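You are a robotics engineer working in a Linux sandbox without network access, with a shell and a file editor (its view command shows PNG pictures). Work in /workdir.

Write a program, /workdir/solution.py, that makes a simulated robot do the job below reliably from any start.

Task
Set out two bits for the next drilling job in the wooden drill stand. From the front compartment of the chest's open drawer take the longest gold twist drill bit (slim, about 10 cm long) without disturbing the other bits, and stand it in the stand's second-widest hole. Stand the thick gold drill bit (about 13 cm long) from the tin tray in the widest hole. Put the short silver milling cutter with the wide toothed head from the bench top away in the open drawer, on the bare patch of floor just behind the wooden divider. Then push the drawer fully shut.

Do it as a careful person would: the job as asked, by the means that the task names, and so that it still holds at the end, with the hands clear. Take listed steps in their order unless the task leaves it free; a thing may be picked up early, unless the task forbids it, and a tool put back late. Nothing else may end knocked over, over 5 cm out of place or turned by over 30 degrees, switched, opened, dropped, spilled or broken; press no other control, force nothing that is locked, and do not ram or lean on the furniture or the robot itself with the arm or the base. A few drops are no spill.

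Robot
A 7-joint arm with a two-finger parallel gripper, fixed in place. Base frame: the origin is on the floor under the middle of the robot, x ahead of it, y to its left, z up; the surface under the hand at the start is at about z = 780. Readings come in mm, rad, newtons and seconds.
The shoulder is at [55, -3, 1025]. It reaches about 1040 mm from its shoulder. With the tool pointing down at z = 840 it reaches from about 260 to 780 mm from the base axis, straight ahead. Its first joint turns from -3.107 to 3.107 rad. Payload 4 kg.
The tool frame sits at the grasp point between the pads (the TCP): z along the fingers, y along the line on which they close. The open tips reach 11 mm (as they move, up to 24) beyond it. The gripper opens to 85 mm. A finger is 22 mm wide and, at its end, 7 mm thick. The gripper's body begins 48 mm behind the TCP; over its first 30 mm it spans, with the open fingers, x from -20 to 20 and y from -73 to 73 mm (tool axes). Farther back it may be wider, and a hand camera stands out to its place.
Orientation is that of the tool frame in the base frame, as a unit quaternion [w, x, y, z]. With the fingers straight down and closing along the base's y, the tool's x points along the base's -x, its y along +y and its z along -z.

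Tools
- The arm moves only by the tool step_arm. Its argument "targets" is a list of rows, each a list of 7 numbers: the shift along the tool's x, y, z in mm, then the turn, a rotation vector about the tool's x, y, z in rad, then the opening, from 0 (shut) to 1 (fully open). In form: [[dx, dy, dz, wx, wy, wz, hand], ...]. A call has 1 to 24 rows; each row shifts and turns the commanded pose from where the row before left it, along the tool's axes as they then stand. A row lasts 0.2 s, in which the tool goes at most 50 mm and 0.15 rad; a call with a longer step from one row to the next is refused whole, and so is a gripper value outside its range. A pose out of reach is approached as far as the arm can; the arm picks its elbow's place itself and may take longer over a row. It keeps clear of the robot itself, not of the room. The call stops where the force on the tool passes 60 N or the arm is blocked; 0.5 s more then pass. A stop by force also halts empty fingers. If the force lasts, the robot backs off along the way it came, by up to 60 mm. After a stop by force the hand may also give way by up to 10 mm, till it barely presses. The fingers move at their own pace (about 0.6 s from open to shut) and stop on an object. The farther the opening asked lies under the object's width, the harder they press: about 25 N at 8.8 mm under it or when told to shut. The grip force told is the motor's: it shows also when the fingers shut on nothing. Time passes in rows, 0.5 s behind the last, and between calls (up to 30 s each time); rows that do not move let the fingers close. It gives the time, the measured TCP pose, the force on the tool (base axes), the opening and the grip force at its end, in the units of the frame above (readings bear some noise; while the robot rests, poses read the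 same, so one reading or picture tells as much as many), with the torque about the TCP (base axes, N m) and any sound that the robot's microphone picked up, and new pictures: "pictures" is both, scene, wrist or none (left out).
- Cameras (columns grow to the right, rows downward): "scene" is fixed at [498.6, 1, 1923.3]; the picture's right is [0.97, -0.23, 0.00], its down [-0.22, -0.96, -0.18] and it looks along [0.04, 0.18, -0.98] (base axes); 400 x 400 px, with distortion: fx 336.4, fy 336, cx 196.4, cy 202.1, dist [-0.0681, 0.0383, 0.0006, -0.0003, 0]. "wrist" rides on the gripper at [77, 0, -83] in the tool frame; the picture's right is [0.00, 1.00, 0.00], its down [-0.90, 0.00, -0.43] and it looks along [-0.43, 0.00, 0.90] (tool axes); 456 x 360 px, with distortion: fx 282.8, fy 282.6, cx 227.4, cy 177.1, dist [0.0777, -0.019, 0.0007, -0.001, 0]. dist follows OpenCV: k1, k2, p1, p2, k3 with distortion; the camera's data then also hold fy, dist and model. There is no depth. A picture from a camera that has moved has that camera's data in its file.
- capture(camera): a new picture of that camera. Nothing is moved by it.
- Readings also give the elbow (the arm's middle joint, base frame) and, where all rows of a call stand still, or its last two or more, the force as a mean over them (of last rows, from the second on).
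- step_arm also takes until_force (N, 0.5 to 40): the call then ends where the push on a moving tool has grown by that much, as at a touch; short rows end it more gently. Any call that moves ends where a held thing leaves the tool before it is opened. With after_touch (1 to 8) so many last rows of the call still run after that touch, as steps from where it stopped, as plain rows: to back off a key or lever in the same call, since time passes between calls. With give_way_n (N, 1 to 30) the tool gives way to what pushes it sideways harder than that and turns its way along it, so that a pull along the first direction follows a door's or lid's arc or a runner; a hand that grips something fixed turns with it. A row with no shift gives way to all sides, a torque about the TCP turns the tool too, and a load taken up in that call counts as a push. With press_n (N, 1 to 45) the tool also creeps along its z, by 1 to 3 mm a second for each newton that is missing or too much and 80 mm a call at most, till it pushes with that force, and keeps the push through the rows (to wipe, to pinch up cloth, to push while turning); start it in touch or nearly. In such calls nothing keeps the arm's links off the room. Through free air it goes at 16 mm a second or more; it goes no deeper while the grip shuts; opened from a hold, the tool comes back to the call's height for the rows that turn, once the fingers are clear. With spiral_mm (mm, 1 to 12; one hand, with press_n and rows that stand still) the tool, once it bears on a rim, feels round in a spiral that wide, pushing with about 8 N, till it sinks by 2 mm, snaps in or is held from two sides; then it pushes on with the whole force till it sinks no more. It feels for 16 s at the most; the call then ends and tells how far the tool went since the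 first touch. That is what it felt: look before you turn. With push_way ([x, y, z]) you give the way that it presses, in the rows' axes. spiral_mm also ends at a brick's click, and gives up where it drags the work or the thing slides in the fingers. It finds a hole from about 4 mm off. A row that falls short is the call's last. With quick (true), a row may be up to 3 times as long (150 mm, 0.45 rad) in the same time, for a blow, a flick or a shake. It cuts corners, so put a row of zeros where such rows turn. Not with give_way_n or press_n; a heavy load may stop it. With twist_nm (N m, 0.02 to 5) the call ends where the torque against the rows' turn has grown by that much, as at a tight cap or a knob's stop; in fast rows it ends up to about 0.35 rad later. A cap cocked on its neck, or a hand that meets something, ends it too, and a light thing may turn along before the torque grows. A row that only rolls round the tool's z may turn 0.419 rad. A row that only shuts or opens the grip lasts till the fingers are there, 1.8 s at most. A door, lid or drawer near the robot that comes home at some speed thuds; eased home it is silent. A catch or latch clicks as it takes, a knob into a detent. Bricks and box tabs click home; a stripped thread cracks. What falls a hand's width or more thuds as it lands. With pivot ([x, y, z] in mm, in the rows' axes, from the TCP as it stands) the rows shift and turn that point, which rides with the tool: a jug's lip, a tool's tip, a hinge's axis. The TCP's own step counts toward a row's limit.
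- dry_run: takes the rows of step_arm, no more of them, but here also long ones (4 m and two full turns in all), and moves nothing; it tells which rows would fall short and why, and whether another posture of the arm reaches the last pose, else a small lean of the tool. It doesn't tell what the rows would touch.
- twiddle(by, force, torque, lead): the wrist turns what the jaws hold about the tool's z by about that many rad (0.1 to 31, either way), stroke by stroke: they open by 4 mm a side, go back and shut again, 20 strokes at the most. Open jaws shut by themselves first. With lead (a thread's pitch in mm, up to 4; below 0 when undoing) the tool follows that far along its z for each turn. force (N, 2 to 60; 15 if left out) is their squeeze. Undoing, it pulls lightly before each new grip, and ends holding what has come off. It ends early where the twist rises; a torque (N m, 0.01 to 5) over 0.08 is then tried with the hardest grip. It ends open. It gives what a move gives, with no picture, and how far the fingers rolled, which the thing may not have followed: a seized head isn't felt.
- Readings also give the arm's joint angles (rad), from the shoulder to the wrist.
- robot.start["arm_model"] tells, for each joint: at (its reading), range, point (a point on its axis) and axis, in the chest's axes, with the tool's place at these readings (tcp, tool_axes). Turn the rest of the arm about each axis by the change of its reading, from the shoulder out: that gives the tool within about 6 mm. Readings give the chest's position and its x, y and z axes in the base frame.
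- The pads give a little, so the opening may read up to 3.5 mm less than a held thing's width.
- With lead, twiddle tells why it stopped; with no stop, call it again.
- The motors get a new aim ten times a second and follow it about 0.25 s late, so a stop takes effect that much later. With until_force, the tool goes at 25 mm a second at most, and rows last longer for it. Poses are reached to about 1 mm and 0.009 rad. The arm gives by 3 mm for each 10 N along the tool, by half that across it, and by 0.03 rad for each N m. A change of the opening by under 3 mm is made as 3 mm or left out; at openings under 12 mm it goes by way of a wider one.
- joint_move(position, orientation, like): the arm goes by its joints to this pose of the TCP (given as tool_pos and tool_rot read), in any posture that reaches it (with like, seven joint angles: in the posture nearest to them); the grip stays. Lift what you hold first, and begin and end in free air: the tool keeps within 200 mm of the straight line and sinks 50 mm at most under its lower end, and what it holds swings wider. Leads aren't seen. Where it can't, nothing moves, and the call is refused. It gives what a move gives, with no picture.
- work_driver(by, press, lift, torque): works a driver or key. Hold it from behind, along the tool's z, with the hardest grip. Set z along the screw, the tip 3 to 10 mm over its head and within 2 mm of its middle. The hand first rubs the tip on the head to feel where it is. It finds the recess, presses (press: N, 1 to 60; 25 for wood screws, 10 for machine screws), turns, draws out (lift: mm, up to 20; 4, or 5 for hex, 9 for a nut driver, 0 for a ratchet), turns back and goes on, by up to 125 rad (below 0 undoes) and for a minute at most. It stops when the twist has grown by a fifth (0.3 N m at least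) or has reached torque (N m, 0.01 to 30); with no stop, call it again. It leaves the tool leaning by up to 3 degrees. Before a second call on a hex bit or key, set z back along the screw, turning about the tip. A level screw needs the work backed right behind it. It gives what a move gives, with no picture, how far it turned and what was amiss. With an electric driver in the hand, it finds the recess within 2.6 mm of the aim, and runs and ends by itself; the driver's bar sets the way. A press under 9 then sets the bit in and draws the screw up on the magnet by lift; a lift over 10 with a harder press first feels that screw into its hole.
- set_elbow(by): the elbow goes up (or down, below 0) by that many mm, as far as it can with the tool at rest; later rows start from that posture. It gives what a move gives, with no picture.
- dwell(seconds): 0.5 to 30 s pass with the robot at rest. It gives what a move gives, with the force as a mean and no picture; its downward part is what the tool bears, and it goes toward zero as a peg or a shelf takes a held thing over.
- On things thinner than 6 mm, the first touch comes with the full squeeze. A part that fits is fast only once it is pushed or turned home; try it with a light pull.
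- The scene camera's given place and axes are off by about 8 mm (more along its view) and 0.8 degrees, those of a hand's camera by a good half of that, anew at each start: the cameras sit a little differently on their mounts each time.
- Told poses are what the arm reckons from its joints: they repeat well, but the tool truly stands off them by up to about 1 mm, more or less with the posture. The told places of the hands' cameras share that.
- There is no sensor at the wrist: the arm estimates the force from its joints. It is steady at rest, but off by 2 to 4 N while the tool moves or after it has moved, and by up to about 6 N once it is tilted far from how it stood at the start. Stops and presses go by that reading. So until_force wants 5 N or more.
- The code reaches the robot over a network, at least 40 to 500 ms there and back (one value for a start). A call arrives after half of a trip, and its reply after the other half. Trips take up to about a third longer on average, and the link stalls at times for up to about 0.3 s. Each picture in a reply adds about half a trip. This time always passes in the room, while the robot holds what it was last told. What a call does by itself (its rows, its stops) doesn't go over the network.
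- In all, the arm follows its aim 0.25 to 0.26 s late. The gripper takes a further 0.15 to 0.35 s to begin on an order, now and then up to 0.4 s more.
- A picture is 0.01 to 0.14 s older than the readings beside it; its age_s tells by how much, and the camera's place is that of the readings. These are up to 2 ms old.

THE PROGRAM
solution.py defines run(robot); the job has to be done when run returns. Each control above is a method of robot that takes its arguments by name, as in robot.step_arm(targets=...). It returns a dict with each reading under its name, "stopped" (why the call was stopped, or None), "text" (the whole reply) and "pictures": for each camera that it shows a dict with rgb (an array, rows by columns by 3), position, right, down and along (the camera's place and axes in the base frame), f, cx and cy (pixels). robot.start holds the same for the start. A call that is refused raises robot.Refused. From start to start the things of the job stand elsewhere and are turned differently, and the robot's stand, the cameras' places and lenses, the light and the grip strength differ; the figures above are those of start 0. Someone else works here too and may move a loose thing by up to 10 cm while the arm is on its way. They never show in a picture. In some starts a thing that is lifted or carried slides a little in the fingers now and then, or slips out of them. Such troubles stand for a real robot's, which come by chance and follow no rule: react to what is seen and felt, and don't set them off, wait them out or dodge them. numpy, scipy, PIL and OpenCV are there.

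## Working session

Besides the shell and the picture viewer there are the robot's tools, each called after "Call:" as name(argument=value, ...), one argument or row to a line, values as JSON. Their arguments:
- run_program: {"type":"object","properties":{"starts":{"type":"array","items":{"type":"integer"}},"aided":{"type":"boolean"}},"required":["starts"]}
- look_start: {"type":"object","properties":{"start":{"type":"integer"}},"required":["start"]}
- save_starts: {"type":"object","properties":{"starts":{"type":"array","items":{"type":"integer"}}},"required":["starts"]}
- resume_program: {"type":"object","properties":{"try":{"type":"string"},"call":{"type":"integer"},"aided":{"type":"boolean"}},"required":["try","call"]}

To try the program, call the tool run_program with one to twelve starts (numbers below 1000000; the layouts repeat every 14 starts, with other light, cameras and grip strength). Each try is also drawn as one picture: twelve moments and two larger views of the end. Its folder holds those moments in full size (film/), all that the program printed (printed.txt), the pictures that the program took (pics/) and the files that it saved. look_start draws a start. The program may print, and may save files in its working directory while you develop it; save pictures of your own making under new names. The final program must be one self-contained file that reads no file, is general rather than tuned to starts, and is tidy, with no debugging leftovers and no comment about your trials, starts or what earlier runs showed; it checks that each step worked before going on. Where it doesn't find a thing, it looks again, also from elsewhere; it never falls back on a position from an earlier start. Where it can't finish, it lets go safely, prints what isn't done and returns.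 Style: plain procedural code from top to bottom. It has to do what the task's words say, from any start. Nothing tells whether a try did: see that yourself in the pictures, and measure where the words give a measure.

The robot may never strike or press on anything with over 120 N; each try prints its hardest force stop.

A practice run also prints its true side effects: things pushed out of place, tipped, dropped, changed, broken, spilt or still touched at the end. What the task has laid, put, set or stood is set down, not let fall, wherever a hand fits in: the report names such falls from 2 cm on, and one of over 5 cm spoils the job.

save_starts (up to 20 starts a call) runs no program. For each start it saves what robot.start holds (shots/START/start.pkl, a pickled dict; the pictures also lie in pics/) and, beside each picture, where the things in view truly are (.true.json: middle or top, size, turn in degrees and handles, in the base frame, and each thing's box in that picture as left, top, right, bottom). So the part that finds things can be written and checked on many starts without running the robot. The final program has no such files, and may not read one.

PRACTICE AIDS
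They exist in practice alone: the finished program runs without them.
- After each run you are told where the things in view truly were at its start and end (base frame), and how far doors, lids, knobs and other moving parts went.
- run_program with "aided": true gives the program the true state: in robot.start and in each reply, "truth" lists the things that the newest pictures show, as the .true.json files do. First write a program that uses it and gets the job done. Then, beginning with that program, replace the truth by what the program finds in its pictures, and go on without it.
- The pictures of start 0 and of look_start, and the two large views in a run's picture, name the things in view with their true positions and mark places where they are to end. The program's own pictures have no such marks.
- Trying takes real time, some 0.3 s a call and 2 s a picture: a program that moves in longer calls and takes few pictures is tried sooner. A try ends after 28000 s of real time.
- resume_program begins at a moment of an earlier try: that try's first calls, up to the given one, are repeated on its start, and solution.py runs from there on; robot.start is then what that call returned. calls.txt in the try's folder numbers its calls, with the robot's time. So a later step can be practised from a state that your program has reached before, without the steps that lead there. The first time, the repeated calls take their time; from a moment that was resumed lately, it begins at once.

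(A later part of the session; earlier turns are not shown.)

Call:
run_program(
  starts=[308,309,310,311,312,313,314,315,316,317,320,321],
  aided=false,
)

```text
start 308: the program ran to its end; ended at 291 s after 134 calls; force stops 0; side effects: none; picture: runs/037_start308/film.png
truly, at the start (base frame, mm): 6.8 mm twist drill bit middle [556.0, 261.0, 1015.0], turned -42.0 degrees; 8 mm hole of the drill stand top [402.0, 415.0, 790.0], turned -77.0 degrees; used 10 mm twist drill bit middle [584.0, -112.0, 789.0], turned -84.0 degrees; 10 mm hole of the drill stand top [408.0, 385.0, 790.0], turned -77.0 degrees; T-slot mill middle [337.0, 145.0, 788.0], turned -55.0 degrees; drill drawer middle [639.0, 200.0, 1051.0], slid to 232.0 (shut 0.0, open 285.0); 3.5 mm twist drill bit middle [566.0, 265.0, 1007.0], turned 10.0 degrees; 3.5 mm twist drill bit middle [566.0, 250.0, 1007.0], turned 11.0 degrees; 9 mm twist drill bit middle [573.0, 289.0, 1015.0], turned -22.0 degrees; corner rounding mill middle [568.0, 209.0, 1012.0], turned 11.0 degrees; 5.5 mm twist drill bit middle [568.0, 284.0, 1008.0], turned 9.0 degrees; 5.5 mm twist drill bit middle [570.0, 279.0, 1008.0], turned 9.0 degrees; 5 mm twist drill bit middle [567.0, 307.0, 1007.0], turned 1.0 degrees; 3.5 mm twist drill bit middle [570.0, 270.0, 1007.0], turned 9.0 degrees; 5.5 mm twist drill bit middle [569.0, 300.0, 1008.0], turned 4.0 degrees; 4.5 mm twist drill bit middle [568.0, 316.0, 1007.0], turned 1.0 degrees
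truly, at the end (base frame, mm): 6.8 mm twist drill bit middle [402.0, 416.0, 837.0], turned -163.0 degrees; 8 mm hole of the drill stand top [403.0, 417.0, 790.0], turned -77.0 degrees; used 10 mm twist drill bit middle [410.0, 387.0, 856.0], turned -81.0 degrees; 10 mm hole of the drill stand top [410.0, 387.0, 790.0], turned -77.0 degrees; drill drawer middle [871.0, 200.0, 1051.0], slid to 0.0 (shut 0.0, open 285.0); hand tool drawer middle [871.0, 200.0, 1198.0], slid to 0.0 (shut 0.0, open 285.0); ear defenders middle [900.0, 200.0, 1346.0], turned -75.0 degrees; odds and ends drawer middle [869.0, 200.0, 874.0], slid to 0.0 (shut 0.0, open 285.0); centre punch middle [600.0, 70.0, 785.0], turned -22.0 degrees; left eye shield middle [754.0, -173.0, 995.0], turned to -0.0 degrees (shut 0.0, open 95.0); digital caliper middle [619.0, 495.0, 784.0], turned -90.0 degrees
truly, parts that move: drill drawer slides from 0 (shut) to 285 (open) mm: 232 at the start, -0 to 232 on the way, 0 at the end; left eye shield turns from 0 (shut) to 95 (open) degrees: -0 at the start, -0 to -0 on the way, -0 at the end; left tool rest slides from 0 (shut) to 14 (open) mm: 0 at the start, 0 to 0 on the way, 0 at the end; left tool rest knob turns from 0 (shut) to 90 (open) degrees: 0 at the start, 0 to 0 on the way, 0 at the end; 3-7 mm drill case lid turns from 0 (shut) to 150 (open) degrees: -0 at the start, -0 to -0 on the way, -0 at the end; 3-8 mm drill case lid turns from 0 (shut) to 150 (open) degrees: -0 at the start, -0 to -0 on the way, -0 at the end; hand tool drawer slides from 0 (shut) to 285 (open) mm: 0 at the start, 0 to 0 on the way, 0 at the end; odds and ends drawer slides from 0 (shut) to 285 (open) mm: 0 at the start, 0 to 0 on the way, 0 at the end
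A try failed because the hole is not where it was expected.
Done.

start 309: the program ran to its end; ended at 256 s after 126 calls; force stops 0; side effects: none; picture: runs/037_start309/film.png
truly, at the start (base frame, mm): 6.8 mm twist drill bit middle [556.0, 311.0, 1015.0], turned -42.0 degrees; 8 mm hole of the drill stand top [380.0, 525.0, 790.0], turned 53.0 degrees; used 10 mm twist drill bit middle [584.0, -62.0, 789.0], turned -84.0 degrees; 10 mm hole of the drill stand top [398.0, 549.0, 790.0], turned 53.0 degrees; T-slot mill middle [371.0, 196.0, 788.0], turned 75.0 degrees; drill drawer back compartment top [672.0, 222.0, 1005.0], turned -90.0 degrees; drill drawer middle [639.0, 250.0, 1051.0], slid to 232.0 (shut 0.0, open 285.0); 3 mm twist drill bit middle [544.0, 245.0, 1009.0], turned 11.0 degrees; 4 mm twist drill bit middle [558.0, 236.0, 1010.0], turned 22.0 degrees; spotting drill middle [548.0, 176.0, 1009.0], turned 4.0 degrees; 3 mm twist drill bit middle [555.0, 283.0, 1006.0], turned 11.0 degrees; stub drill bit middle [560.0, 212.0, 1013.0], turned 7.0 degrees; corner rounding mill middle [568.0, 259.0, 1012.0], turned 11.0 degrees; reamer middle [566.0, 228.0, 1008.0], turned 15.0 degrees; 3 mm twist drill bit middle [567.0, 282.0, 1006.0], turned 11.0 degrees; steel dowel pin middle [543.0, 134.0, 1008.0], turned -3.0 degrees
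truly, at the end (base frame, mm): 8 mm hole of the drill stand top [380.0, 524.0, 790.0], turned 53.0 degrees; used 10 mm twist drill bit middle [398.0, 548.0, 856.0], turned 56.0 degrees; 10 mm hole of the drill stand top [398.0, 548.0, 790.0], turned 53.0 degrees; drill drawer middle [871.0, 250.0, 1051.0], slid to 0.0 (shut 0.0, open 285.0); hand tool drawer middle [871.0, 250.0, 1198.0], slid to 0.0 (shut 0.0, open 285.0); odds and ends drawer middle [869.0, 250.0, 874.0], slid to 0.0 (shut 0.0, open 285.0); centre punch middle [600.0, 120.0, 785.0], turned -22.0 degrees; left eye shield middle [754.0, -123.0, 995.0], turned to -0.0 degrees (shut 0.0, open 95.0); digital caliper middle [620.0, 545.0, 784.0], turned -90.0 degrees
truly, parts that move: drill drawer slides from 0 (shut) to 285 (open) mm: 232 at the start, -0 to 232 on the way, 0 at the end; caliper slider slides from 0 (shut) to 140 (open) mm: 0 at the start, 0 to 0 on the way, 0 at the end; left eye shield turns from 0 (shut) to 95 (open) degrees: -0 at the start, -0 to -0 on the way, -0 at the end; left tool rest slides from 0 (shut) to 14 (open) mm: 0 at the start, 0 to 0 on the way, 0 at the end; hand tool drawer slides from 0 (shut) to 285 (open) mm: 0 at the start, 0 to 0 on the way, 0 at the end; odds and ends drawer slides from 0 (shut) to 285 (open) mm: 0 at the start, 0 to 0 on the way, 0 at the end
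Done.

start 310: the program ran to its end; ended at 293 s after 124 calls; force stops 0; side effects: none; picture: runs/037_start310/film.png
truly, at the start (base frame, mm): 6.8 mm twist drill bit middle [556.0, 261.0, 1015.0], turned -42.0 degrees; 8 mm hole of the drill stand top [355.0, 482.0, 790.0], turned 128.0 degrees; used 10 mm twist drill bit middle [584.0, -112.0, 789.0], turned -84.0 degrees; 10 mm hole of the drill stand top [336.0, 505.0, 790.0], turned 128.0 degrees; T-slot mill middle [412.0, 131.0, 788.0], turned 137.0 degrees; drill drawer middle [639.0, 200.0, 1051.0], slid to 232.0 (shut 0.0, open 285.0); 4.5 mm twist drill bit middle [568.0, 316.0, 1007.0], turned 1.0 degrees; 5.5 mm twist drill bit middle [569.0, 300.0, 1008.0], turned 4.0 degrees; 9 mm twist drill bit middle [573.0, 289.0, 1015.0], turned -22.0 degrees; 5 mm twist drill bit middle [391.0, 434.0, 833.0], turned 75.0 degrees; 4 mm twist drill bit middle [410.0, 410.0, 827.0], turned -53.0 degrees
truly, at the end (base frame, mm): 6.8 mm twist drill bit middle [354.0, 487.0, 837.0], turned 173.0 degrees; 8 mm hole of the drill stand top [356.0, 487.0, 790.0], turned 126.0 degrees; used 10 mm twist drill bit middle [338.0, 511.0, 856.0], turned 129.0 degrees; 10 mm hole of the drill stand top [338.0, 511.0, 790.0], turned 126.0 degrees; drill drawer middle [871.0, 200.0, 1051.0], slid to 0.0 (shut 0.0, open 285.0); hand tool drawer middle [871.0, 200.0, 1198.0], slid to 0.0 (shut 0.0, open 285.0); ear defenders middle [900.0, 200.0, 1346.0], turned -75.0 degrees; odds and ends drawer middle [869.0, 200.0, 874.0], slid to 0.0 (shut 0.0, open 285.0); centre punch middle [600.0, 70.0, 785.0], turned -22.0 degrees; left eye shield middle [754.0, -173.0, 995.0], turned to -0.0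 degrees (shut 0.0, open 95.0); digital caliper middle [620.0, 495.0, 784.0], turned -90.0 degrees
truly, parts that move: drill drawer slides from 0 (shut) to 285 (open) mm: 232 at the start, -0 to 232 on the way, 0 at the end; parts scale tare button slides from 0 (shut) to 2 (open) mm: -0 at the start, -0 to -0 on the way, -0 at the end; caliper slider slides from 0 (shut) to 140 (open) mm: 0 at the start, 0 to 0 on the way, 0 at the end; 3-8 mm drill case lid turns from 0 (shut) to 150 (open) degrees: -0 at the start, -0 to -0 on the way, -0 at the end; left eye shield turns from 0 (shut) to 95 (open) degrees: -0 at the start, -0 to -0 on the way, -0 at the end; left tool rest slides from 0 (shut) to 14 (open) mm: 0 at the start, 0 to 0 on the way, 0 at the end; left tool rest knob turns from 0 (shut) to 90 (open) degrees: 0 at the start, 0 to 0 on the way, 0 at the end; grinder switch turns from -7 (shut) to 7 (open) degrees: -7 at the start, -7 to -7 on the way, -7 at the end
Done.

start 311: the program ran to its end; ended at 295 s after 127 calls; force stops 0; side effects: none; picture: runs/037_start311/film.png
truly, at the start (base frame, mm): 6.8 mm twist drill bit middle [556.0, 311.0, 1015.0], turned -42.0 degrees; 8 mm hole of the drill stand top [380.0, 470.0, 790.0], turned -90.0 degrees; used 10 mm twist drill bit middle [584.0, -62.0, 789.0], turned -84.0 degrees; 10 mm hole of the drill stand top [380.0, 440.0, 790.0], turned -90.0 degrees; T-slot mill middle [395.0, 179.0, 788.0], turned 60.0 degrees; drill drawer back compartment top [672.0, 222.0, 1005.0], turned -90.0 degrees; drill drawer middle [639.0, 250.0, 1051.0], slid to 232.0 (shut 0.0, open 285.0); stub drill bit middle [560.0, 212.0, 1013.0], turned 7.0 degrees; spotting drill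 middle [567.0, 187.0, 1009.0], turned -1.0 degrees; centre drill middle [586.0, 196.0, 1008.0], turned 2.0 degrees; corner rounding mill middle [568.0, 259.0, 1012.0], turned 11.0 degrees; thread tap middle [592.0, 165.0, 1007.0], turned 9.0 degrees; centre drill middle [599.0, 150.0, 1007.0], turned 5.0 degrees; countersink middle [600.0, 175.0, 1007.0], turned 7.0 degrees; countersink middle [598.0, 137.0, 1008.0], turned -1.0 degrees; wooden cap middle [618.0, 162.0, 1017.0], turned 34.0 degrees
truly, at the end (base frame, mm): 6.8 mm twist drill bit middle [383.0, 474.0, 837.0], turned 73.0 degrees; 8 mm hole of the drill stand top [383.0, 472.0, 790.0], turned -89.0 degrees; used 10 mm twist drill bit middle [383.0, 442.0, 856.0], turned -88.0 degrees; 10 mm hole of the drill stand top [383.0, 442.0, 790.0], turned -89.0 degrees; drill drawer middle [871.0, 250.0, 1051.0], slid to 0.0 (shut 0.0, open 285.0); hand tool drawer middle [871.0, 250.0, 1198.0], slid to 0.0 (shut 0.0, open 285.0); ear defenders middle [900.0, 250.0, 1346.0], turned -75.0 degrees; odds and ends drawer middle [869.0, 250.0, 874.0], slid to 0.0 (shut 0.0, open 285.0); centre punch middle [600.0, 120.0, 785.0], turned -22.0 degrees; left eye shield middle [754.0, -123.0, 995.0], turned to -0.0 degrees (shut 0.0, open 95.0); digital caliper middle [620.0, 545.0, 784.0], turned -90.0 degrees
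truly, parts that move: drill drawer slides from 0 (shut) to 285 (open) mm: 232 at the start, -0 to 232 on the way, 0 at the end; caliper slider slides from 0 (shut) to 140 (open) mm: 0 at the start, 0 to 0 on the way, 0 at the end; parts scale tare button slides from 0 (shut) to 2 (open) mm: -0 at the start, -0 to -0 on the way, -0 at the end; left eye shield turns from 0 (shut) to 95 (open) degrees: -0 at the start, -0 to -0 on the way, -0 at the end; left tool rest slides from 0 (shut) to 14 (open) mm: 0 at the start, 0 to 0 on the way, 0 at the end; left tool rest knob turns from 0 (shut) to 90 (open) degrees: 0 at the start, 0 to 0 on the way, 0 at the end; hand tool drawer slides from 0 (shut) to 285 (open) mm: 0 at the start, 0 to 0 on the way, 0 at the end; odds and ends drawer slides from 0 (shut) to 285 (open) mm: 0 at the start, 0 to 0 on the way, 0 at the end
Done.

start 312: the program ran to its end; ended at 256 s after 122 calls; force stops 0; side effects: none; picture: runs/037_start312/film.png
truly, at the start (base frame, mm): 6.8 mm twist drill bit middle [556.0, 261.0, 1015.0], turned -42.0 degrees; 8 mm hole of the drill stand top [351.0, 463.0, 790.0], turned 173.0 degrees; used 10 mm twist drill bit middle [584.0, -112.0, 789.0], turned -84.0 degrees; 10 mm hole of the drill stand top [321.0, 467.0, 790.0], turned 173.0 degrees; T-slot mill middle [417.0, 162.0, 788.0], turned -113.0 degrees; drill drawer middle [639.0, 200.0, 1051.0], slid to 232.0 (shut 0.0, open 285.0)
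truly, at the end (base frame, mm): 6.8 mm twist drill bit middle [352.0, 469.0, 837.0], turned 172.0 degrees; 8 mm hole of the drill stand top [353.0, 469.0, 790.0], turned 171.0 degrees; used 10 mm twist drill bit middle [323.0, 474.0, 856.0], turned 171.0 degrees; 10 mm hole of the drill stand top [323.0, 474.0, 790.0], turned 171.0 degrees; drill drawer middle [871.0, 200.0, 1051.0], slid to 0.0 (shut 0.0, open 285.0); hand tool drawer middle [871.0, 200.0, 1198.0], slid to 0.0 (shut 0.0, open 285.0); ear defenders middle [900.0, 200.0, 1346.0], turned -75.0 degrees; odds and ends drawer middle [869.0, 200.0, 874.0], slid to 0.0 (shut 0.0, open 285.0); centre punch middle [600.0, 70.0, 785.0], turned -22.0 degrees; left eye shield middle [754.0, -173.0, 995.0], turned to -0.0 degrees (shut 0.0, open 95.0); digital caliper middle [620.0, 495.0, 784.0], turned -90.0 degrees
truly, parts that move: drill drawer slides from 0 (shut) to 285 (open) mm: 232 at the start, -0 to 232 on the way, 0 at the end; parts scale tare button slides from 0 (shut) to 2 (open) mm: -0 at the start, -0 to -0 on the way, -0 at the end; caliper slider slides from 0 (shut) to 140 (open) mm: 0 at the start, 0 to 0 on the way, 0 at the end; left eye shield turns from 0 (shut) to 95 (open) degrees: -0 at the start, -0 to -0 on the way, -0 at the end; left tool rest slides from 0 (shut) to 14 (open) mm: 0 at the start, 0 to 0 on the way, 0 at the end; left tool rest knob turns from 0 (shut) to 90 (open) degrees: 0 at the start, 0 to 0 on the way, 0 at the end; grinding wheels turns from 0 (shut) to 360 (open) degrees: 0 at the start, 0 to 0 on the way, 0 at the end; hand tool drawer slides from 0 (shut) to 285 (open) mm: 0 at the start, 0 to 0 on the way, 0 at the end
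Done.

start 313: the program ran to its end; ended at 266 s after 127 calls; force stops 0; side effects: none; picture: runs/037_start313/film.png
truly, at the start (base frame, mm): 6.8 mm twist drill bit middle [556.0, 311.0, 1015.0], turned -42.0 degrees; 8 mm hole of the drill stand top [367.0, 515.0, 790.0], turned 167.0 degrees; used 10 mm twist drill bit middle [584.0, -62.0, 789.0], turned -84.0 degrees; 10 mm hole of the drill stand top [338.0, 521.0, 790.0], turned 167.0 degrees; T-slot mill middle [355.0, 193.0, 788.0], turned -115.0 degrees; drill drawer middle [639.0, 250.0, 1051.0], slid to 232.0 (shut 0.0, open 285.0); 3 mm twist drill bit middle [544.0, 245.0, 1009.0], turned 11.0 degrees; corner rounding mill middle [568.0, 259.0, 1012.0], turned 11.0 degrees; wooden tube middle [618.0, 228.0, 1016.0], turned 34.0 degrees; end mill middle [580.0, 275.0, 1010.0], turned 10.0 degrees; 3.5 mm twist drill bit middle [566.0, 300.0, 1007.0], turned 11.0 degrees; 3.5 mm twist drill bit middle [566.0, 315.0, 1007.0], turned 10.0 degrees; 3.5 mm twist drill bit middle [570.0, 319.0, 1007.0], turned 9.0 degrees; 5.5 mm twist drill bit middle [570.0, 328.0, 1008.0], turned 9.0 degrees; centre drill middle [597.0, 310.0, 1010.0], turned 11.0 degrees; 5.5 mm twist drill bit middle [568.0, 334.0, 1008.0], turned 9.0 degrees
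truly, at the end (base frame, mm): 6.8 mm twist drill bit middle [366.0, 514.0, 837.0], turned 161.0 degrees; 8 mm hole of the drill stand top [368.0, 513.0, 790.0], turned 167.0 degrees; used 10 mm twist drill bit middle [338.0, 520.0, 856.0], turned 167.0 degrees; 10 mm hole of the drill stand top [338.0, 520.0, 790.0], turned 167.0 degrees; drill drawer middle [871.0, 250.0, 1051.0], slid to 0.0 (shut 0.0, open 285.0); hand tool drawer middle [871.0, 250.0, 1198.0], slid to 0.0 (shut 0.0, open 285.0); ear defenders middle [900.0, 250.0, 1346.0], turned -75.0 degrees; odds and ends drawer middle [869.0, 250.0, 874.0], slid to 0.0 (shut 0.0, open 285.0); centre punch middle [600.0, 120.0, 785.0], turned -22.0 degrees; left eye shield middle [754.0, -123.0, 995.0], turned to -0.0 degrees (shut 0.0, open 95.0); digital caliper middle [620.0, 545.0, 784.0], turned -90.0 degrees
truly, parts that move: drill drawer slides from 0 (shut) to 285 (open) mm: 232 at the start, -0 to 232 on the way, 0 at the end; caliper slider slides from 0 (shut) to 140 (open) mm: 0 at the start, 0 to 0 on the way, 0 at the end; 3-7 mm drill case lid turns from 0 (shut) to 150 (open) degrees: -0 at the start, -0 to -0 on the way, -0 at the end; left eye shield turns from 0 (shut) to 95 (open) degrees: -0 at the start, -0 to -0 on the way, -0 at the end; left tool rest slides from 0 (shut) to 14 (open) mm: 0 at the start, 0 to 0 on the way, 0 at the end; left tool rest knob turns from 0 (shut) to 90 (open) degrees: 0 at the start, 0 to 0 on the way, 0 at the end; parts scale tare button slides from 0 (shut) to 2 (open) mm: -0 at the start, -0 to -0 on the way, -0 at the end; 3-8 mm drill case lid turns from 0 (shut) to 150 (open) degrees: -0 at the start, -0 to -0 on the way, -0 at the end
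Done.

start 314: the program ran to its end; ended at 264 s after 126 calls; force stops 0; side effects: none; picture: runs/037_start314/film.png
truly, at the start (base frame, mm): 8 mm hole of the drill stand top [360.0, 418.0, 790.0], turned 169.0 degrees; used 10 mm twist drill bit middle [584.0, -162.0, 789.0], turned -84.0 degrees; 10 mm hole of the drill stand top [330.0, 423.0, 790.0], turned 169.0 degrees; T-slot mill middle [409.0, 100.0, 788.0], turned 100.0 degrees; drill drawer back compartment top [672.0, 122.0, 1005.0], turned -90.0 degrees; drill drawer middle [639.0, 150.0, 1051.0], slid to 232.0 (shut 0.0, open 285.0); 9 mm twist drill bit middle [573.0, 239.0, 1015.0], turned -22.0 degrees; corner rounding mill middle [568.0, 159.0, 1012.0], turned 11.0 degrees; end mill middle [580.0, 175.0, 1010.0], turned 10.0 degrees; centre drill middle [597.0, 210.0, 1010.0], turned 11.0 degrees; wooden tube middle [618.0, 128.0, 1016.0], turned 34.0 degrees; roughing end mill middle [692.0, 200.0, 1010.0], turned 1.0 degrees; roughing end mill middle [688.0, 179.0, 1010.0], turned 1.0 degrees; reamer middle [700.0, 191.0, 1009.0], turned -179.0 degrees; 5 mm twist drill bit middle [419.0, 406.0, 833.0], turned 117.0 degrees; 4 mm twist drill bit middle [448.0, 400.0, 827.0], turned -12.0 degrees
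truly, at the end (base frame, mm): 6.8 mm twist drill bit middle [363.0, 421.0, 837.0], turned -79.0 degrees; 8 mm hole of the drill stand top [363.0, 423.0, 790.0], turned 167.0 degrees; used 10 mm twist drill bit middle [334.0, 430.0, 856.0], turned 171.0 degrees; 10 mm hole of the drill stand top [334.0, 430.0, 790.0], turned 167.0 degrees; drill drawer middle [871.0, 150.0, 1051.0], slid to 0.0 (shut 0.0, open 285.0); hand tool drawer middle [871.0, 150.0, 1198.0], slid to 0.0 (shut 0.0, open 285.0); ear defenders middle [900.0, 150.0, 1346.0], turned -75.0 degrees; odds and ends drawer middle [869.0, 150.0, 874.0], slid to 0.0 (shut 0.0, open 285.0); centre punch middle [600.0, 20.0, 785.0], turned -22.0 degrees; left eye shield middle [754.0, -223.0, 995.0], turned to -0.0 degrees (shut 0.0, open 95.0); digital caliper middle [620.0, 445.0, 784.0], turned -90.0 degrees
truly, parts that move: drill drawer slides from 0 (shut) to 285 (open) mm: 232 at the start, -0 to 232 on the way, 0 at the end; parts scale tare button slides from 0 (shut) to 2 (open) mm: -0 at the start, -0 to -0 on the way, -0 at the end; caliper slider slides from 0 (shut) to 140 (open) mm: 0 at the start, 0 to 0 on the way, 0 at the end; 3-8 mm drill case lid turns from 0 (shut) to 150 (open) degrees: -0 at the start, -0 to -0 on the way, -0 at the end; left eye shield turns from 0 (shut) to 95 (open) degrees: -0 at the start, -0 to -0 on the way, -0 at the end; left tool rest slides from 0 (shut) to 14 (open) mm: 0 at the start, 0 to 0 on the way, 0 at the end; left tool rest knob turns from 0 (shut) to 90 (open) degrees: 0 at the start, 0 to 0 on the way, 0 at the end; hand tool drawer slides from 0 (shut) to 285 (open) mm: 0 at the start, 0 to 0 on the way, 0 at the end
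Done.

start 315: the program ran to its end; ended at 289 s after 120 calls; force stops 0; side effects: none; picture: runs/037_start315/film.png
truly, at the start (base frame, mm): 6.8 mm twist drill bit middle [556.0, 211.0, 1015.0], turned -42.0 degrees; 8 mm hole of the drill stand top [368.0, 350.0, 790.0], turned -90.0 degrees; used 10 mm twist drill bit middle [584.0, -162.0, 789.0], turned -84.0 degrees; 10 mm hole of the drill stand top [368.0, 320.0, 790.0], turned -90.0 degrees; T-slot mill middle [309.0, 73.0, 788.0], turned 85.0 degrees; drill drawer middle [639.0, 150.0, 1051.0], slid to 232.0 (shut 0.0, open 285.0); 9 mm twist drill bit middle [573.0, 239.0, 1015.0], turned -22.0 degrees; 5.5 mm twist drill bit middle [570.0, 228.0, 1008.0], turned 9.0 degrees; corner rounding mill middle [568.0, 159.0, 1012.0], turned 11.0 degrees; 5.5 mm twist drill bit middle [569.0, 250.0, 1008.0], turned 4.0 degrees; 4.5 mm twist drill bit middle [568.0, 266.0, 1007.0], turned 1.0 degrees; end mill middle [580.0, 175.0, 1010.0], turned 10.0 degrees; centre drill middle [597.0, 210.0, 1010.0], turned 11.0 degrees; roughing end mill middle [688.0, 179.0, 1010.0], turned 1.0 degrees
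truly, at the end (base frame, mm): 8 mm hole of the drill stand top [370.0, 351.0, 790.0], turned -89.0 degrees; used 10 mm twist drill bit middle [371.0, 321.0, 856.0], turned -93.0 degrees; 10 mm hole of the drill stand top [371.0, 321.0, 790.0], turned -89.0 degrees; drill drawer middle [871.0, 150.0, 1051.0], slid to 0.0 (shut 0.0, open 285.0); hand tool drawer middle [871.0, 150.0, 1198.0], slid to 0.0 (shut 0.0, open 285.0); ear defenders middle [900.0, 150.0, 1346.0], turned -75.0 degrees; odds and ends drawer middle [869.0, 150.0, 874.0], slid to 0.0 (shut 0.0, open 285.0); centre punch middle [600.0, 20.0, 785.0], turned -22.0 degrees; left eye shield middle [754.0, -223.0, 995.0], turned to -0.0 degrees (shut 0.0, open 95.0); digital caliper middle [620.0, 445.0, 784.0], turned -90.0 degrees
truly, parts that move: drill drawer slides from 0 (shut) to 285 (open) mm: 232 at the start, -0 to 232 on the way, 0 at the end; caliper slider slides from 0 (shut) to 140 (open) mm: 0 at the start, 0 to 0 on the way, 0 at the end; parts scale tare button slides from 0 (shut) to 2 (open) mm: -0 at the start, -0 to -0 on the way, -0 at the end; 3-8 mm drill case lid turns from 0 (shut) to 150 (open) degrees: -0 at the start, -0 to -0 on the way, -0 at the end; left eye shield turns from 0 (shut) to 95 (open) degrees: -0 at the start, -0 to -0 on the way, -0 at the end; left tool rest slides from 0 (shut) to 14 (open) mm: 0 at the start, 0 to 0 on the way, 0 at the end; left tool rest knob turns from 0 (shut) to 90 (open) degrees: 0 at the start, 0 to 0 on the way, 0 at the end; hand tool drawer slides from 0 (shut) to 285 (open) mm: 0 at the start, 0 to 0 on the way, 0 at the end
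Done.

start 316: the program ran to its end; ended at 318 s after 122 calls; force stops 0; side effects: none; picture: runs/037_start316/film.png
truly, at the start (base frame, mm): 6.8 mm twist drill bit middle [606.0, 211.0, 1015.0], turned -42.0 degrees; 8 mm hole of the drill stand top [418.0, 384.0, 790.0], turned -150.0 degrees; used 10 mm twist drill bit middle [634.0, -162.0, 789.0], turned -84.0 degrees; 10 mm hole of the drill stand top [392.0, 369.0, 790.0], turned -150.0 degrees; T-slot mill middle [422.0, 94.0, 788.0], turned 25.0 degrees; drill drawer middle [689.0, 150.0, 1051.0], slid to 232.0 (shut 0.0, open 285.0)
truly, at the end (base frame, mm): 6.8 mm twist drill bit middle [420.0, 389.0, 837.0], turned 175.0 degrees; 8 mm hole of the drill stand top [421.0, 389.0, 790.0], turned -151.0 degrees; used 10 mm twist drill bit middle [395.0, 374.0, 856.0], turned -155.0 degrees; 10 mm hole of the drill stand top [395.0, 374.0, 790.0], turned -151.0 degrees; drill drawer middle [921.0, 150.0, 1051.0], slid to 0.0 (shut 0.0, open 285.0); hand tool drawer middle [921.0, 150.0, 1198.0], slid to 0.0 (shut 0.0, open 285.0); ear defenders middle [950.0, 150.0, 1346.0], turned -75.0 degrees; odds and ends drawer middle [919.0, 150.0, 874.0], slid to 0.0 (shut 0.0, open 285.0); centre punch middle [650.0, 20.0, 785.0], turned -22.0 degrees; left eye shield middle [804.0, -223.0, 995.0], turned to -0.0 degrees (shut 0.0, open 95.0); digital caliper middle [670.0, 445.0, 784.0], turned -90.0 degrees
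truly, parts that move: drill drawer slides from 0 (shut) to 285 (open) mm: 232 at the start, -0 to 232 on the way, 0 at the end; parts scale tare button slides from 0 (shut) to 2 (open) mm: -0 at the start, -0 to -0 on the way, -0 at the end; caliper slider slides from 0 (shut) to 140 (open) mm: 0 at the start, 0 to 0 on the way, 0 at the end; 3-8 mm drill case lid turns from 0 (shut) to 150 (open) degrees: -0 at the start, -0 to -0 on the way, -0 at the end; left eye shield turns from 0 (shut) to 95 (open) degrees: -0 at the start, -0 to -0 on the way, -0 at the end; left tool rest slides from 0 (shut) to 14 (open) mm: 0 at the start, 0 to 0 on the way, 0 at the end; left tool rest knob turns from 0 (shut) to 90 (open) degrees: 0 at the start, 0 to 0 on the way, 0 at the end; grinder switch turns from -7 (shut) to 7 (open) degrees: -7 at the start, -7 to -7 on the way, -7 at the end
Done.

start 317: the program ran to its end; ended at 268 s after 122 calls; force stops 0; side effects: none; picture: runs/037_start317/film.png
truly, at the start (base frame, mm): 6.8 mm twist drill bit middle [556.0, 311.0, 1015.0], turned -42.0 degrees; 8 mm hole of the drill stand top [398.0, 528.0, 790.0], turned 73.0 degrees; used 10 mm twist drill bit middle [584.0, -62.0, 789.0], turned -84.0 degrees; 10 mm hole of the drill stand top [407.0, 556.0, 790.0], turned 73.0 degrees; T-slot mill middle [393.0, 190.0, 788.0], turned -23.0 degrees; drill drawer back compartment top [672.0, 222.0, 1005.0], turned -90.0 degrees; drill drawer middle [639.0, 250.0, 1051.0], slid to 232.0 (shut 0.0, open 285.0); 3 mm twist drill bit middle [544.0, 245.0, 1009.0], turned 11.0 degrees; 3.5 mm twist drill bit middle [545.0, 241.0, 1007.0], turned 27.0 degrees; 4 mm twist drill bit middle [558.0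, 236.0, 1010.0], turned 22.0 degrees; 3 mm twist drill bit middle [555.0, 283.0, 1006.0], turned 11.0 degrees; spotting drill middle [548.0, 176.0, 1009.0], turned 4.0 degrees; stub drill bit middle [560.0, 212.0, 1013.0], turned 7.0 degrees; corner rounding mill middle [568.0, 259.0, 1012.0], turned 11.0 degrees; reamer middle [566.0, 228.0, 1008.0], turned 15.0 degrees; 3 mm twist drill bit middle [567.0, 282.0, 1006.0], turned 11.0 degrees
truly, at the end (base frame, mm): used 10 mm twist drill bit middle [408.0, 555.0, 856.0], turned 68.0 degrees; drill drawer middle [871.0, 250.0, 1051.0], slid to 0.0 (shut 0.0, open 285.0); hand tool drawer middle [871.0, 250.0, 1198.0], slid to 0.0 (shut 0.0, open 285.0); ear defenders middle [900.0, 250.0, 1346.0], turned -75.0 degrees; odds and ends drawer middle [869.0, 250.0, 874.0], slid to 0.0 (shut 0.0, open 285.0); centre punch middle [600.0, 120.0, 785.0], turned -22.0 degrees; left eye shield middle [754.0, -123.0, 995.0], turned to -0.0 degrees (shut 0.0, open 95.0); digital caliper middle [620.0, 545.0, 784.0], turned -90.0 degrees
truly, parts that move: drill drawer slides from 0 (shut) to 285 (open) mm: 232 at the start, -0 to 232 on the way, 0 at the end; caliper slider slides from 0 (shut) to 140 (open) mm: 0 at the start, 0 to 0 on the way, 0 at the end; left eye shield turns from 0 (shut) to 95 (open) degrees: -0 at the start, -0 to -0 on the way, -0 at the end; left tool rest slides from 0 (shut) to 14 (open) mm: 0 at the start, 0 to 0 on the way, 0 at the end; left tool rest knob turns from 0 (shut) to 90 (open) degrees: 0 at the start, 0 to 0 on the way, 0 at the end; parts scale tare button slides from 0 (shut) to 2 (open) mm: -0 at the start, -0 to -0 on the way, -0 at the end; hand tool drawer slides from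 0 (shut) to 285 (open) mm: 0 at the start, 0 to 0 on the way, 0 at the end; odds and ends drawer slides from 0 (shut) to 285 (open) mm: 0 at the start, 0 to 0 on the way, 0 at the end
Done.

start 320: the program ran to its end; ended at 267 s after 124 calls; force stops 0; side effects: none; picture: runs/037_start320/film.png
truly, at the start (base frame, mm): 8 mm hole of the drill stand top [451.0, 445.0, 790.0], turned 80.0 degrees; used 10 mm twist drill bit middle [634.0, -162.0, 789.0], turned -84.0 degrees; 10 mm hole of the drill stand top [456.0, 475.0, 790.0], turned 80.0 degrees; T-slot mill middle [478.0, 109.0, 788.0], turned 158.0 degrees; drill drawer back compartment top [722.0, 122.0, 1005.0], turned -90.0 degrees; drill drawer middle [689.0, 150.0, 1051.0], slid to 232.0 (shut 0.0, open 285.0); stub drill bit middle [610.0, 112.0, 1013.0], turned 7.0 degrees; corner rounding mill middle [618.0, 159.0, 1012.0], turned 11.0 degrees; spotting drill middle [617.0, 87.0, 1009.0], turned -1.0 degrees; end mill middle [630.0, 175.0, 1010.0], turned 10.0 degrees; centre drill middle [636.0, 96.0, 1008.0], turned 2.0 degrees; thread tap middle [642.0, 65.0, 1007.0], turned 9.0 degrees; countersink middle [650.0, 75.0, 1007.0], turned 7.0 degrees; wooden tube middle [668.0, 128.0, 1016.0], turned 34.0 degrees; centre drill middle [649.0, 49.0, 1007.0], turned 5.0 degrees; wooden cap middle [668.0, 62.0, 1017.0], turned 34.0 degrees
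truly, at the end (base frame, mm): 6.8 mm twist drill bit middle [452.0, 445.0, 837.0], turned -43.0 degrees; 8 mm hole of the drill stand top [451.0, 446.0, 790.0], turned 80.0 degrees; used 10 mm twist drill bit middle [456.0, 475.0, 856.0], turned -127.0 degrees; 10 mm hole of the drill stand top [456.0, 475.0, 790.0], turned 80.0 degrees; drill drawer middle [921.0, 150.0, 1051.0], slid to 0.0 (shut 0.0, open 285.0); hand tool drawer middle [921.0, 150.0, 1198.0], slid to 0.0 (shut 0.0, open 285.0); ear defenders middle [950.0, 150.0, 1346.0], turned -75.0 degrees; odds and ends drawer middle [919.0, 150.0, 874.0], slid to 0.0 (shut 0.0, open 285.0); centre punch middle [650.0, 20.0, 785.0], turned -22.0 degrees; left eye shield middle [804.0, -223.0, 995.0], turned to -0.0 degrees (shut 0.0, open 95.0); digital caliper middle [670.0, 445.0, 784.0], turned -90.0 degrees
truly, parts that move: drill drawer slides from 0 (shut) to 285 (open) mm: 232 at the start, -0 to 232 on the way, 0 at the end; parts scale tare button slides from 0 (shut) to 2 (open) mm: -0 at the start, -0 to -0 on the way, -0 at the end; caliper slider slides from 0 (shut) to 140 (open) mm: 0 at the start, 0 to 0 on the way, 0 at the end; left eye shield turns from 0 (shut) to 95 (open) degrees: -0 at the start, -0 to -0 on the way, -0 at the end; left tool rest slides from 0 (shut) to 14 (open) mm: 0 at the start, 0 to 0 on the way, 0 at the end; grinder switch turns from -7 (shut) to 7 (open) degrees: -7 at the start, -7 to -7 on the way, -7 at the end; hand tool drawer slides from 0 (shut) to 285 (open) mm: 0 at the start, 0 to 0 on the way, 0 at the end; odds and ends drawer slides from 0 (shut) to 285 (open) mm: 0 at the start, 0 to 0 on the way, 0 at the end
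Done.

start 321: the program ran to its end; ended at 414 s after 185 calls; force stops 0; side effects: none; picture: runs/037_start321/film.png
truly, at the start (base frame, mm): 6.8 mm twist drill bit middle [606.0, 311.0, 1015.0], turned -42.0 degrees; 8 mm hole of the drill stand top [434.0, 515.0, 790.0], turned 63.0 degrees; used 10 mm twist drill bit middle [634.0, -62.0, 789.0], turned -84.0 degrees; 10 mm hole of the drill stand top [447.0, 541.0, 790.0], turned 63.0 degrees; T-slot mill middle [412.0, 208.0, 788.0], turned -23.0 degrees; drill drawer back compartment top [722.0, 222.0, 1005.0], turned -90.0 degrees; drill drawer middle [689.0, 250.0, 1051.0], slid to 232.0 (shut 0.0, open 285.0)
truly, at the end (base frame, mm): 6.8 mm twist drill bit middle [431.0, 512.0, 837.0], turned 159.0 degrees; 8 mm hole of the drill stand top [432.0, 512.0, 790.0], turned 63.0 degrees; used 10 mm twist drill bit middle [514.0, -168.0, 785.0], turned -28.0 degrees; 10 mm hole of the drill stand top [446.0, 538.0, 790.0], turned 63.0 degrees; T-slot mill middle [412.0, 208.0, 788.0], turned -23.0 degrees; drill drawer back compartment top [722.0, 222.0, 1005.0], turned -90.0 degrees; drill drawer middle [689.0, 250.0, 1051.0], slid to 232.0 (shut 0.0, open 285.0); 4.5 mm twist drill bit middle [618.0, 366.0, 1007.0], turned 1.0 degrees; 3.5 mm twist drill bit middle [616.0, 361.0, 1007.0], turned 1.0 degrees; 5 mm twist drill bit middle [617.0, 357.0, 1007.0], turned 1.0 degrees; 5.5 mm twist drill bit middle [619.0, 350.0, 1008.0], turned 4.0 degrees; 3.5 mm twist drill bit middle [616.0, 345.0, 1007.0], turned 4.0 degrees; 9 mm twist drill bit middle [623.0, 339.0, 1015.0], turned -22.0 degrees; 4 mm twist drill bit middle [622.0, 340.0, 1007.0], turned 7.0 degrees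; 5.5 mm twist drill bit middle [618.0, 334.0, 1008.0], turned 9.0 degrees; 5.5 mm twist drill bit middle [620.0, 328.0, 1008.0], turned 9.0 degrees
truly, parts that move: drill drawer slides from 0 (shut) to 285 (open) mm: 232 at the start, 232 to 232 on the way, 232 at the end; caliper slider slides from 0 (shut) to 140 (open) mm: 0 at the start, 0 to 0 on the way, 0 at the end; left eye shield turns from 0 (shut) to 95 (open) degrees: -0 at the start, -0 to -0 on the way, -0 at the end; left tool rest slides from 0 (shut) to 14 (open) mm: 0 at the start, 0 to 0 on the way, 0 at the end; parts scale tare button slides from 0 (shut) to 2 (open) mm: -0 at the start, -0 to -0 on the way, -0 at the end
A try failed because the thick gold bit slipped out.
A try failed because the fingers missed the thick gold bit.
A try failed because the fingers missed the thick gold bit.
A try failed because the arm has no room there.
Stopped because the thick gold bit is not to be found. Not done: stand the thick bit, put the cutter away, shut the drawer.
```

View /workdir/runs/037_start321/film.png

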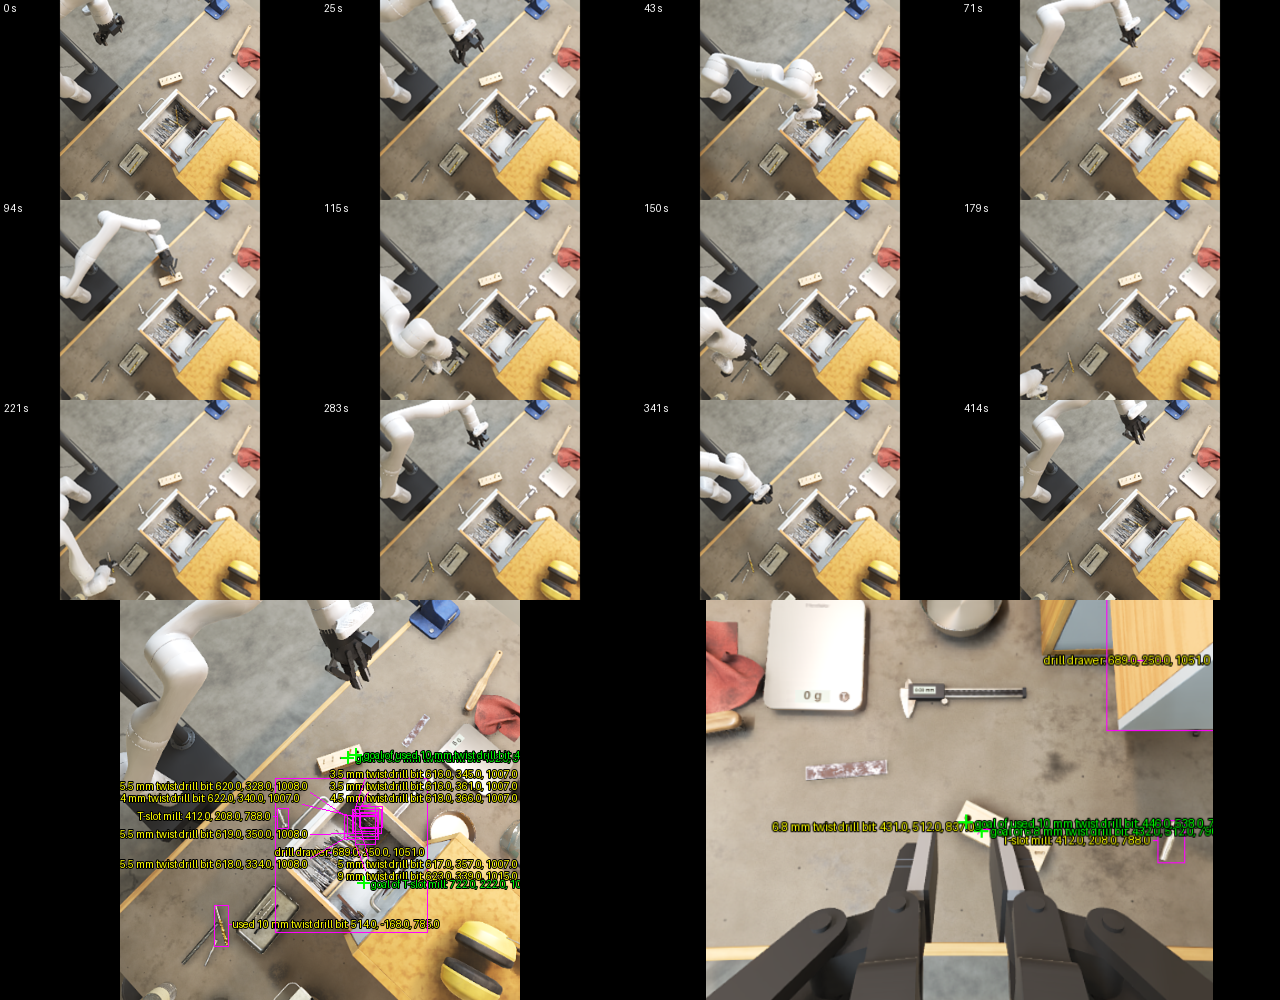

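```bash
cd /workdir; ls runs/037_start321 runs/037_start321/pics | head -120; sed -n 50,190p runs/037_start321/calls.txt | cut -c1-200
```

```text
runs/037_start321:
calls.txt
film
film.png
pics
printed.txt
solution.py

runs/037_start321/pics:
000_scene.json
000_scene.png
000_wrist.json
000_wrist.png
006_wrist.json
006_wrist.png
008_wrist.json
008_wrist.png
013_wrist.json
013_wrist.png
016_wrist.json
016_wrist.png
018_wrist.json
018_wrist.png
024_wrist.json
024_wrist.png
026_wrist.json
026_wrist.png
029_wrist.json
029_wrist.png
033_wrist.json
033_wrist.png
042_wrist.json
042_wrist.png
047_wrist.json
047_wrist.png
049_wrist.json
049_wrist.png
056_wrist.json
056_wrist.png
065_wrist.json
065_wrist.png
073_wrist.json
073_wrist.png
076_wrist.json
076_wrist.png
078_wrist.json
078_wrist.png
082_wrist.json
082_wrist.png
095_wrist.json
095_wrist.png
098_wrist.json
098_wrist.png
103_wrist.json
103_wrist.png
105_wrist.json
105_wrist.png
108_wrist.json
108_wrist.png
111_wrist.json
111_wrist.png
122_wrist.json
122_wrist.png
125_wrist.json
125_wrist.png
127_wrist.json
127_wrist.png
130_wrist.json
130_wrist.png
133_wrist.json
133_wrist.png
143_wrist.json
143_wrist.png
146_wrist.json
146_wrist.png
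148_wrist.json
148_wrist.png
151_wrist.json
151_wrist.png
155_wrist.json
155_wrist.png
157_wrist.json
157_wrist.png
159_wrist.json
159_wrist.png
163_wrist.json
163_wrist.png
166_wrist.json
166_wrist.png
168_wrist.json
168_wrist.png
171_wrist.json
171_wrist.png
173_wrist.json
173_wrist.png
175_wrist.json
175_wrist.png
179_wrist.json
179_wrist.png
182_wrist.json
182_wrist.png
186_wrist.json
186_wrist.png
188_wrist.json
188_wrist.png
190_wrist.json
190_wrist.png
192_wrist.json
192_wrist.png
195_wrist.json
195_wrist.png
197_wrist.json
197_wrist.png
199_wrist.json
199_wrist.png
202_wrist.json
202_wrist.png
205_wrist.json
205_wrist.png
208_wrist.json
50 105.9 s step_arm
51 108.3 s step_arm
52 115.3 s step_arm
53 117.9 s step_arm
54 119.5 s set_elbow
55 120.8 s step_arm
56 122.7 s step_arm
57 124.0 s step_arm
58 126.4 s step_arm
59 128.5 s step_arm
60 129.8 s step_arm
61 132.4 s step_arm
62 133.8 s step_arm
63 135.2 s step_arm
64 137.1 s step_arm
65 138.0 s step_arm
66 139.8 s step_arm
67 141.1 s step_arm
68 143.4 s step_arm
69 149.9 s step_arm
70 151.2 s step_arm
71 155.8 s step_arm
72 157.5 s set_elbow
73 158.8 s step_arm
74 164.2 s step_arm
75 166.3 s step_arm
76 169.1 s step_arm
77 171.0 s step_arm
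78 172.7 s set_elbow
79 174.1 s step_arm
80 176.0 s step_arm
81 177.3 s step_arm
82 179.2 s step_arm
83 180.5 s step_arm
84 182.0 s step_arm
85 184.6 s step_arm
86 185.9 s step_arm
87 187.3 s step_arm
88 188.8 s step_arm
89 189.7 s step_arm
90 191.9 s step_arm
91 193.6 s step_arm
92 194.7 s step_arm
93 197.1 s step_arm
94 199.0 s step_arm
95 200.3 s step_arm
96 202.8 s step_arm
97 204.9 s step_arm
98 206.3 s step_arm
99 208.3 s step_arm
100 209.6 s step_arm
101 211.4 s step_arm
102 212.8 s step_arm
103 214.2 s step_arm
104 216.8 s step_arm
105 218.2 s step_arm
106 219.6 s step_arm
107 220.9 s step_arm
108 221.9 s step_arm
109 223.7 s step_arm
110 225.4 s step_arm
111 226.5 s step_arm
112 228.9 s step_arm
113 230.8 s step_arm
114 232.2 s step_arm
115 235.2 s step_arm
116 236.5 s step_arm
117 239.5 s step_arm
118 240.8 s step_arm
119 243.7 s step_arm
120 245.4 s set_elbow
121 246.7 s step_arm
122 251.1 s step_arm
123 252.2 s set_elbow
124 253.5 s step_arm
125 258.5 s step_arm
126 259.9 s step_arm
127 262.7 s step_arm
128 264.1 s step_arm
129 268.9 s step_arm
130 270.3 s set_elbow
131 271.6 s step_arm
132 276.5 s step_arm
133 278.0 s set_elbow
134 279.3 s step_arm
135 282.1 s step_arm
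136 283.4 s step_arm
137 286.5 s step_arm
138 287.9 s step_arm
139 290.6 s step_arm
140 292.0 s step_arm
141 297.0 s step_arm
142 298.3 s step_arm
143 302.2 s step_arm
144 303.8 s set_elbow
145 305.1 s step_arm
146 311.5 s step_arm
147 312.7 s step_arm
148 314.0 s step_arm
149 316.3 s step_arm
150 319.7 s step_arm
151 321.0 s step_arm
152 323.3 s step_arm
153 324.7 s step_arm
154 327.2 s step_arm
155 328.5 s step_arm
156 334.4 s step_arm
157 335.7 s step_arm
158 340.7 s step_arm
159 342.0 s step_arm
160 345.4 s step_arm
161 346.8 s step_arm
162 354.3 s step_arm
163 356.4 s step_arm
164 362.5 s step_arm
165 363.8 s step_arm
166 368.2 s step_arm
167 370.0 s set_elbow
168 371.3 s step_arm
169 374.1 s step_arm
170 375.2 s set_elbow
171 376.5 s step_arm
172 381.9 s step_arm
173 383.2 s set_elbow
174 384.5 s step_arm
175 387.6 s step_arm
176 388.6 s set_elbow
177 389.9 s step_arm
178 395.5 s step_arm
179 397.6 s step_arm
180 401.6 s step_arm
181 403.5 s set_elbow
182 404.8 s step_arm
183 411.4 s step_arm
184 412.5 s step_arm
185 413.8 s step_arm
```

```bash
cd /workdir; cat dev/mont.py; P=runs/037_start321/pics; python3 dev/mont.py dev/tmp.png 1 4 $P/073_wrist.png $P/076_wrist.png $P/078_wrist.png $P/082_wrist.png $P/095_wrist.png $P/098_wrist.png $P/103_wrist.png $P/105_wrist.png $P/108_wrist.png $P/111_wrist.png $P/122_wrist.png $P/125_wrist.png $P/127_wrist.png $P/130_wrist.png $P/133_wrist.png $P/143_wrist.png
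```

```text
import sys,cv2,numpy as np
# usage: mont.py out scale cols files...
out,sc,cols=sys.argv[1],float(sys.argv[2]),int(sys.argv[3])
ims=[]
for f in sys.argv[4:]:
    im=cv2.imread(f); im=cv2.resize(im,None,fx=sc,fy=sc,interpolation=cv2.INTER_CUBIC if sc>1 else cv2.INTER_AREA)
    cv2.putText(im,'/'.join(f.split('/')[-3::2])[-30:],(4,14),0,0.45,(0,255,0),1); ims.append(im)
h=max(i.shape[0] for i in ims); w=max(i.shape[1] for i in ims)
ims=[cv2.copyMakeBorder(i,0,h-i.shape[0],0,w-i.shape[1],cv2.BORDER_CONSTANT) for i in ims]
while len(ims)%cols: ims.append(ims[0]*0)
cv2.imwrite(out,np.vstack([np.hstack(ims[i:i+cols]) for i in range(0,len(ims),cols)]))
```

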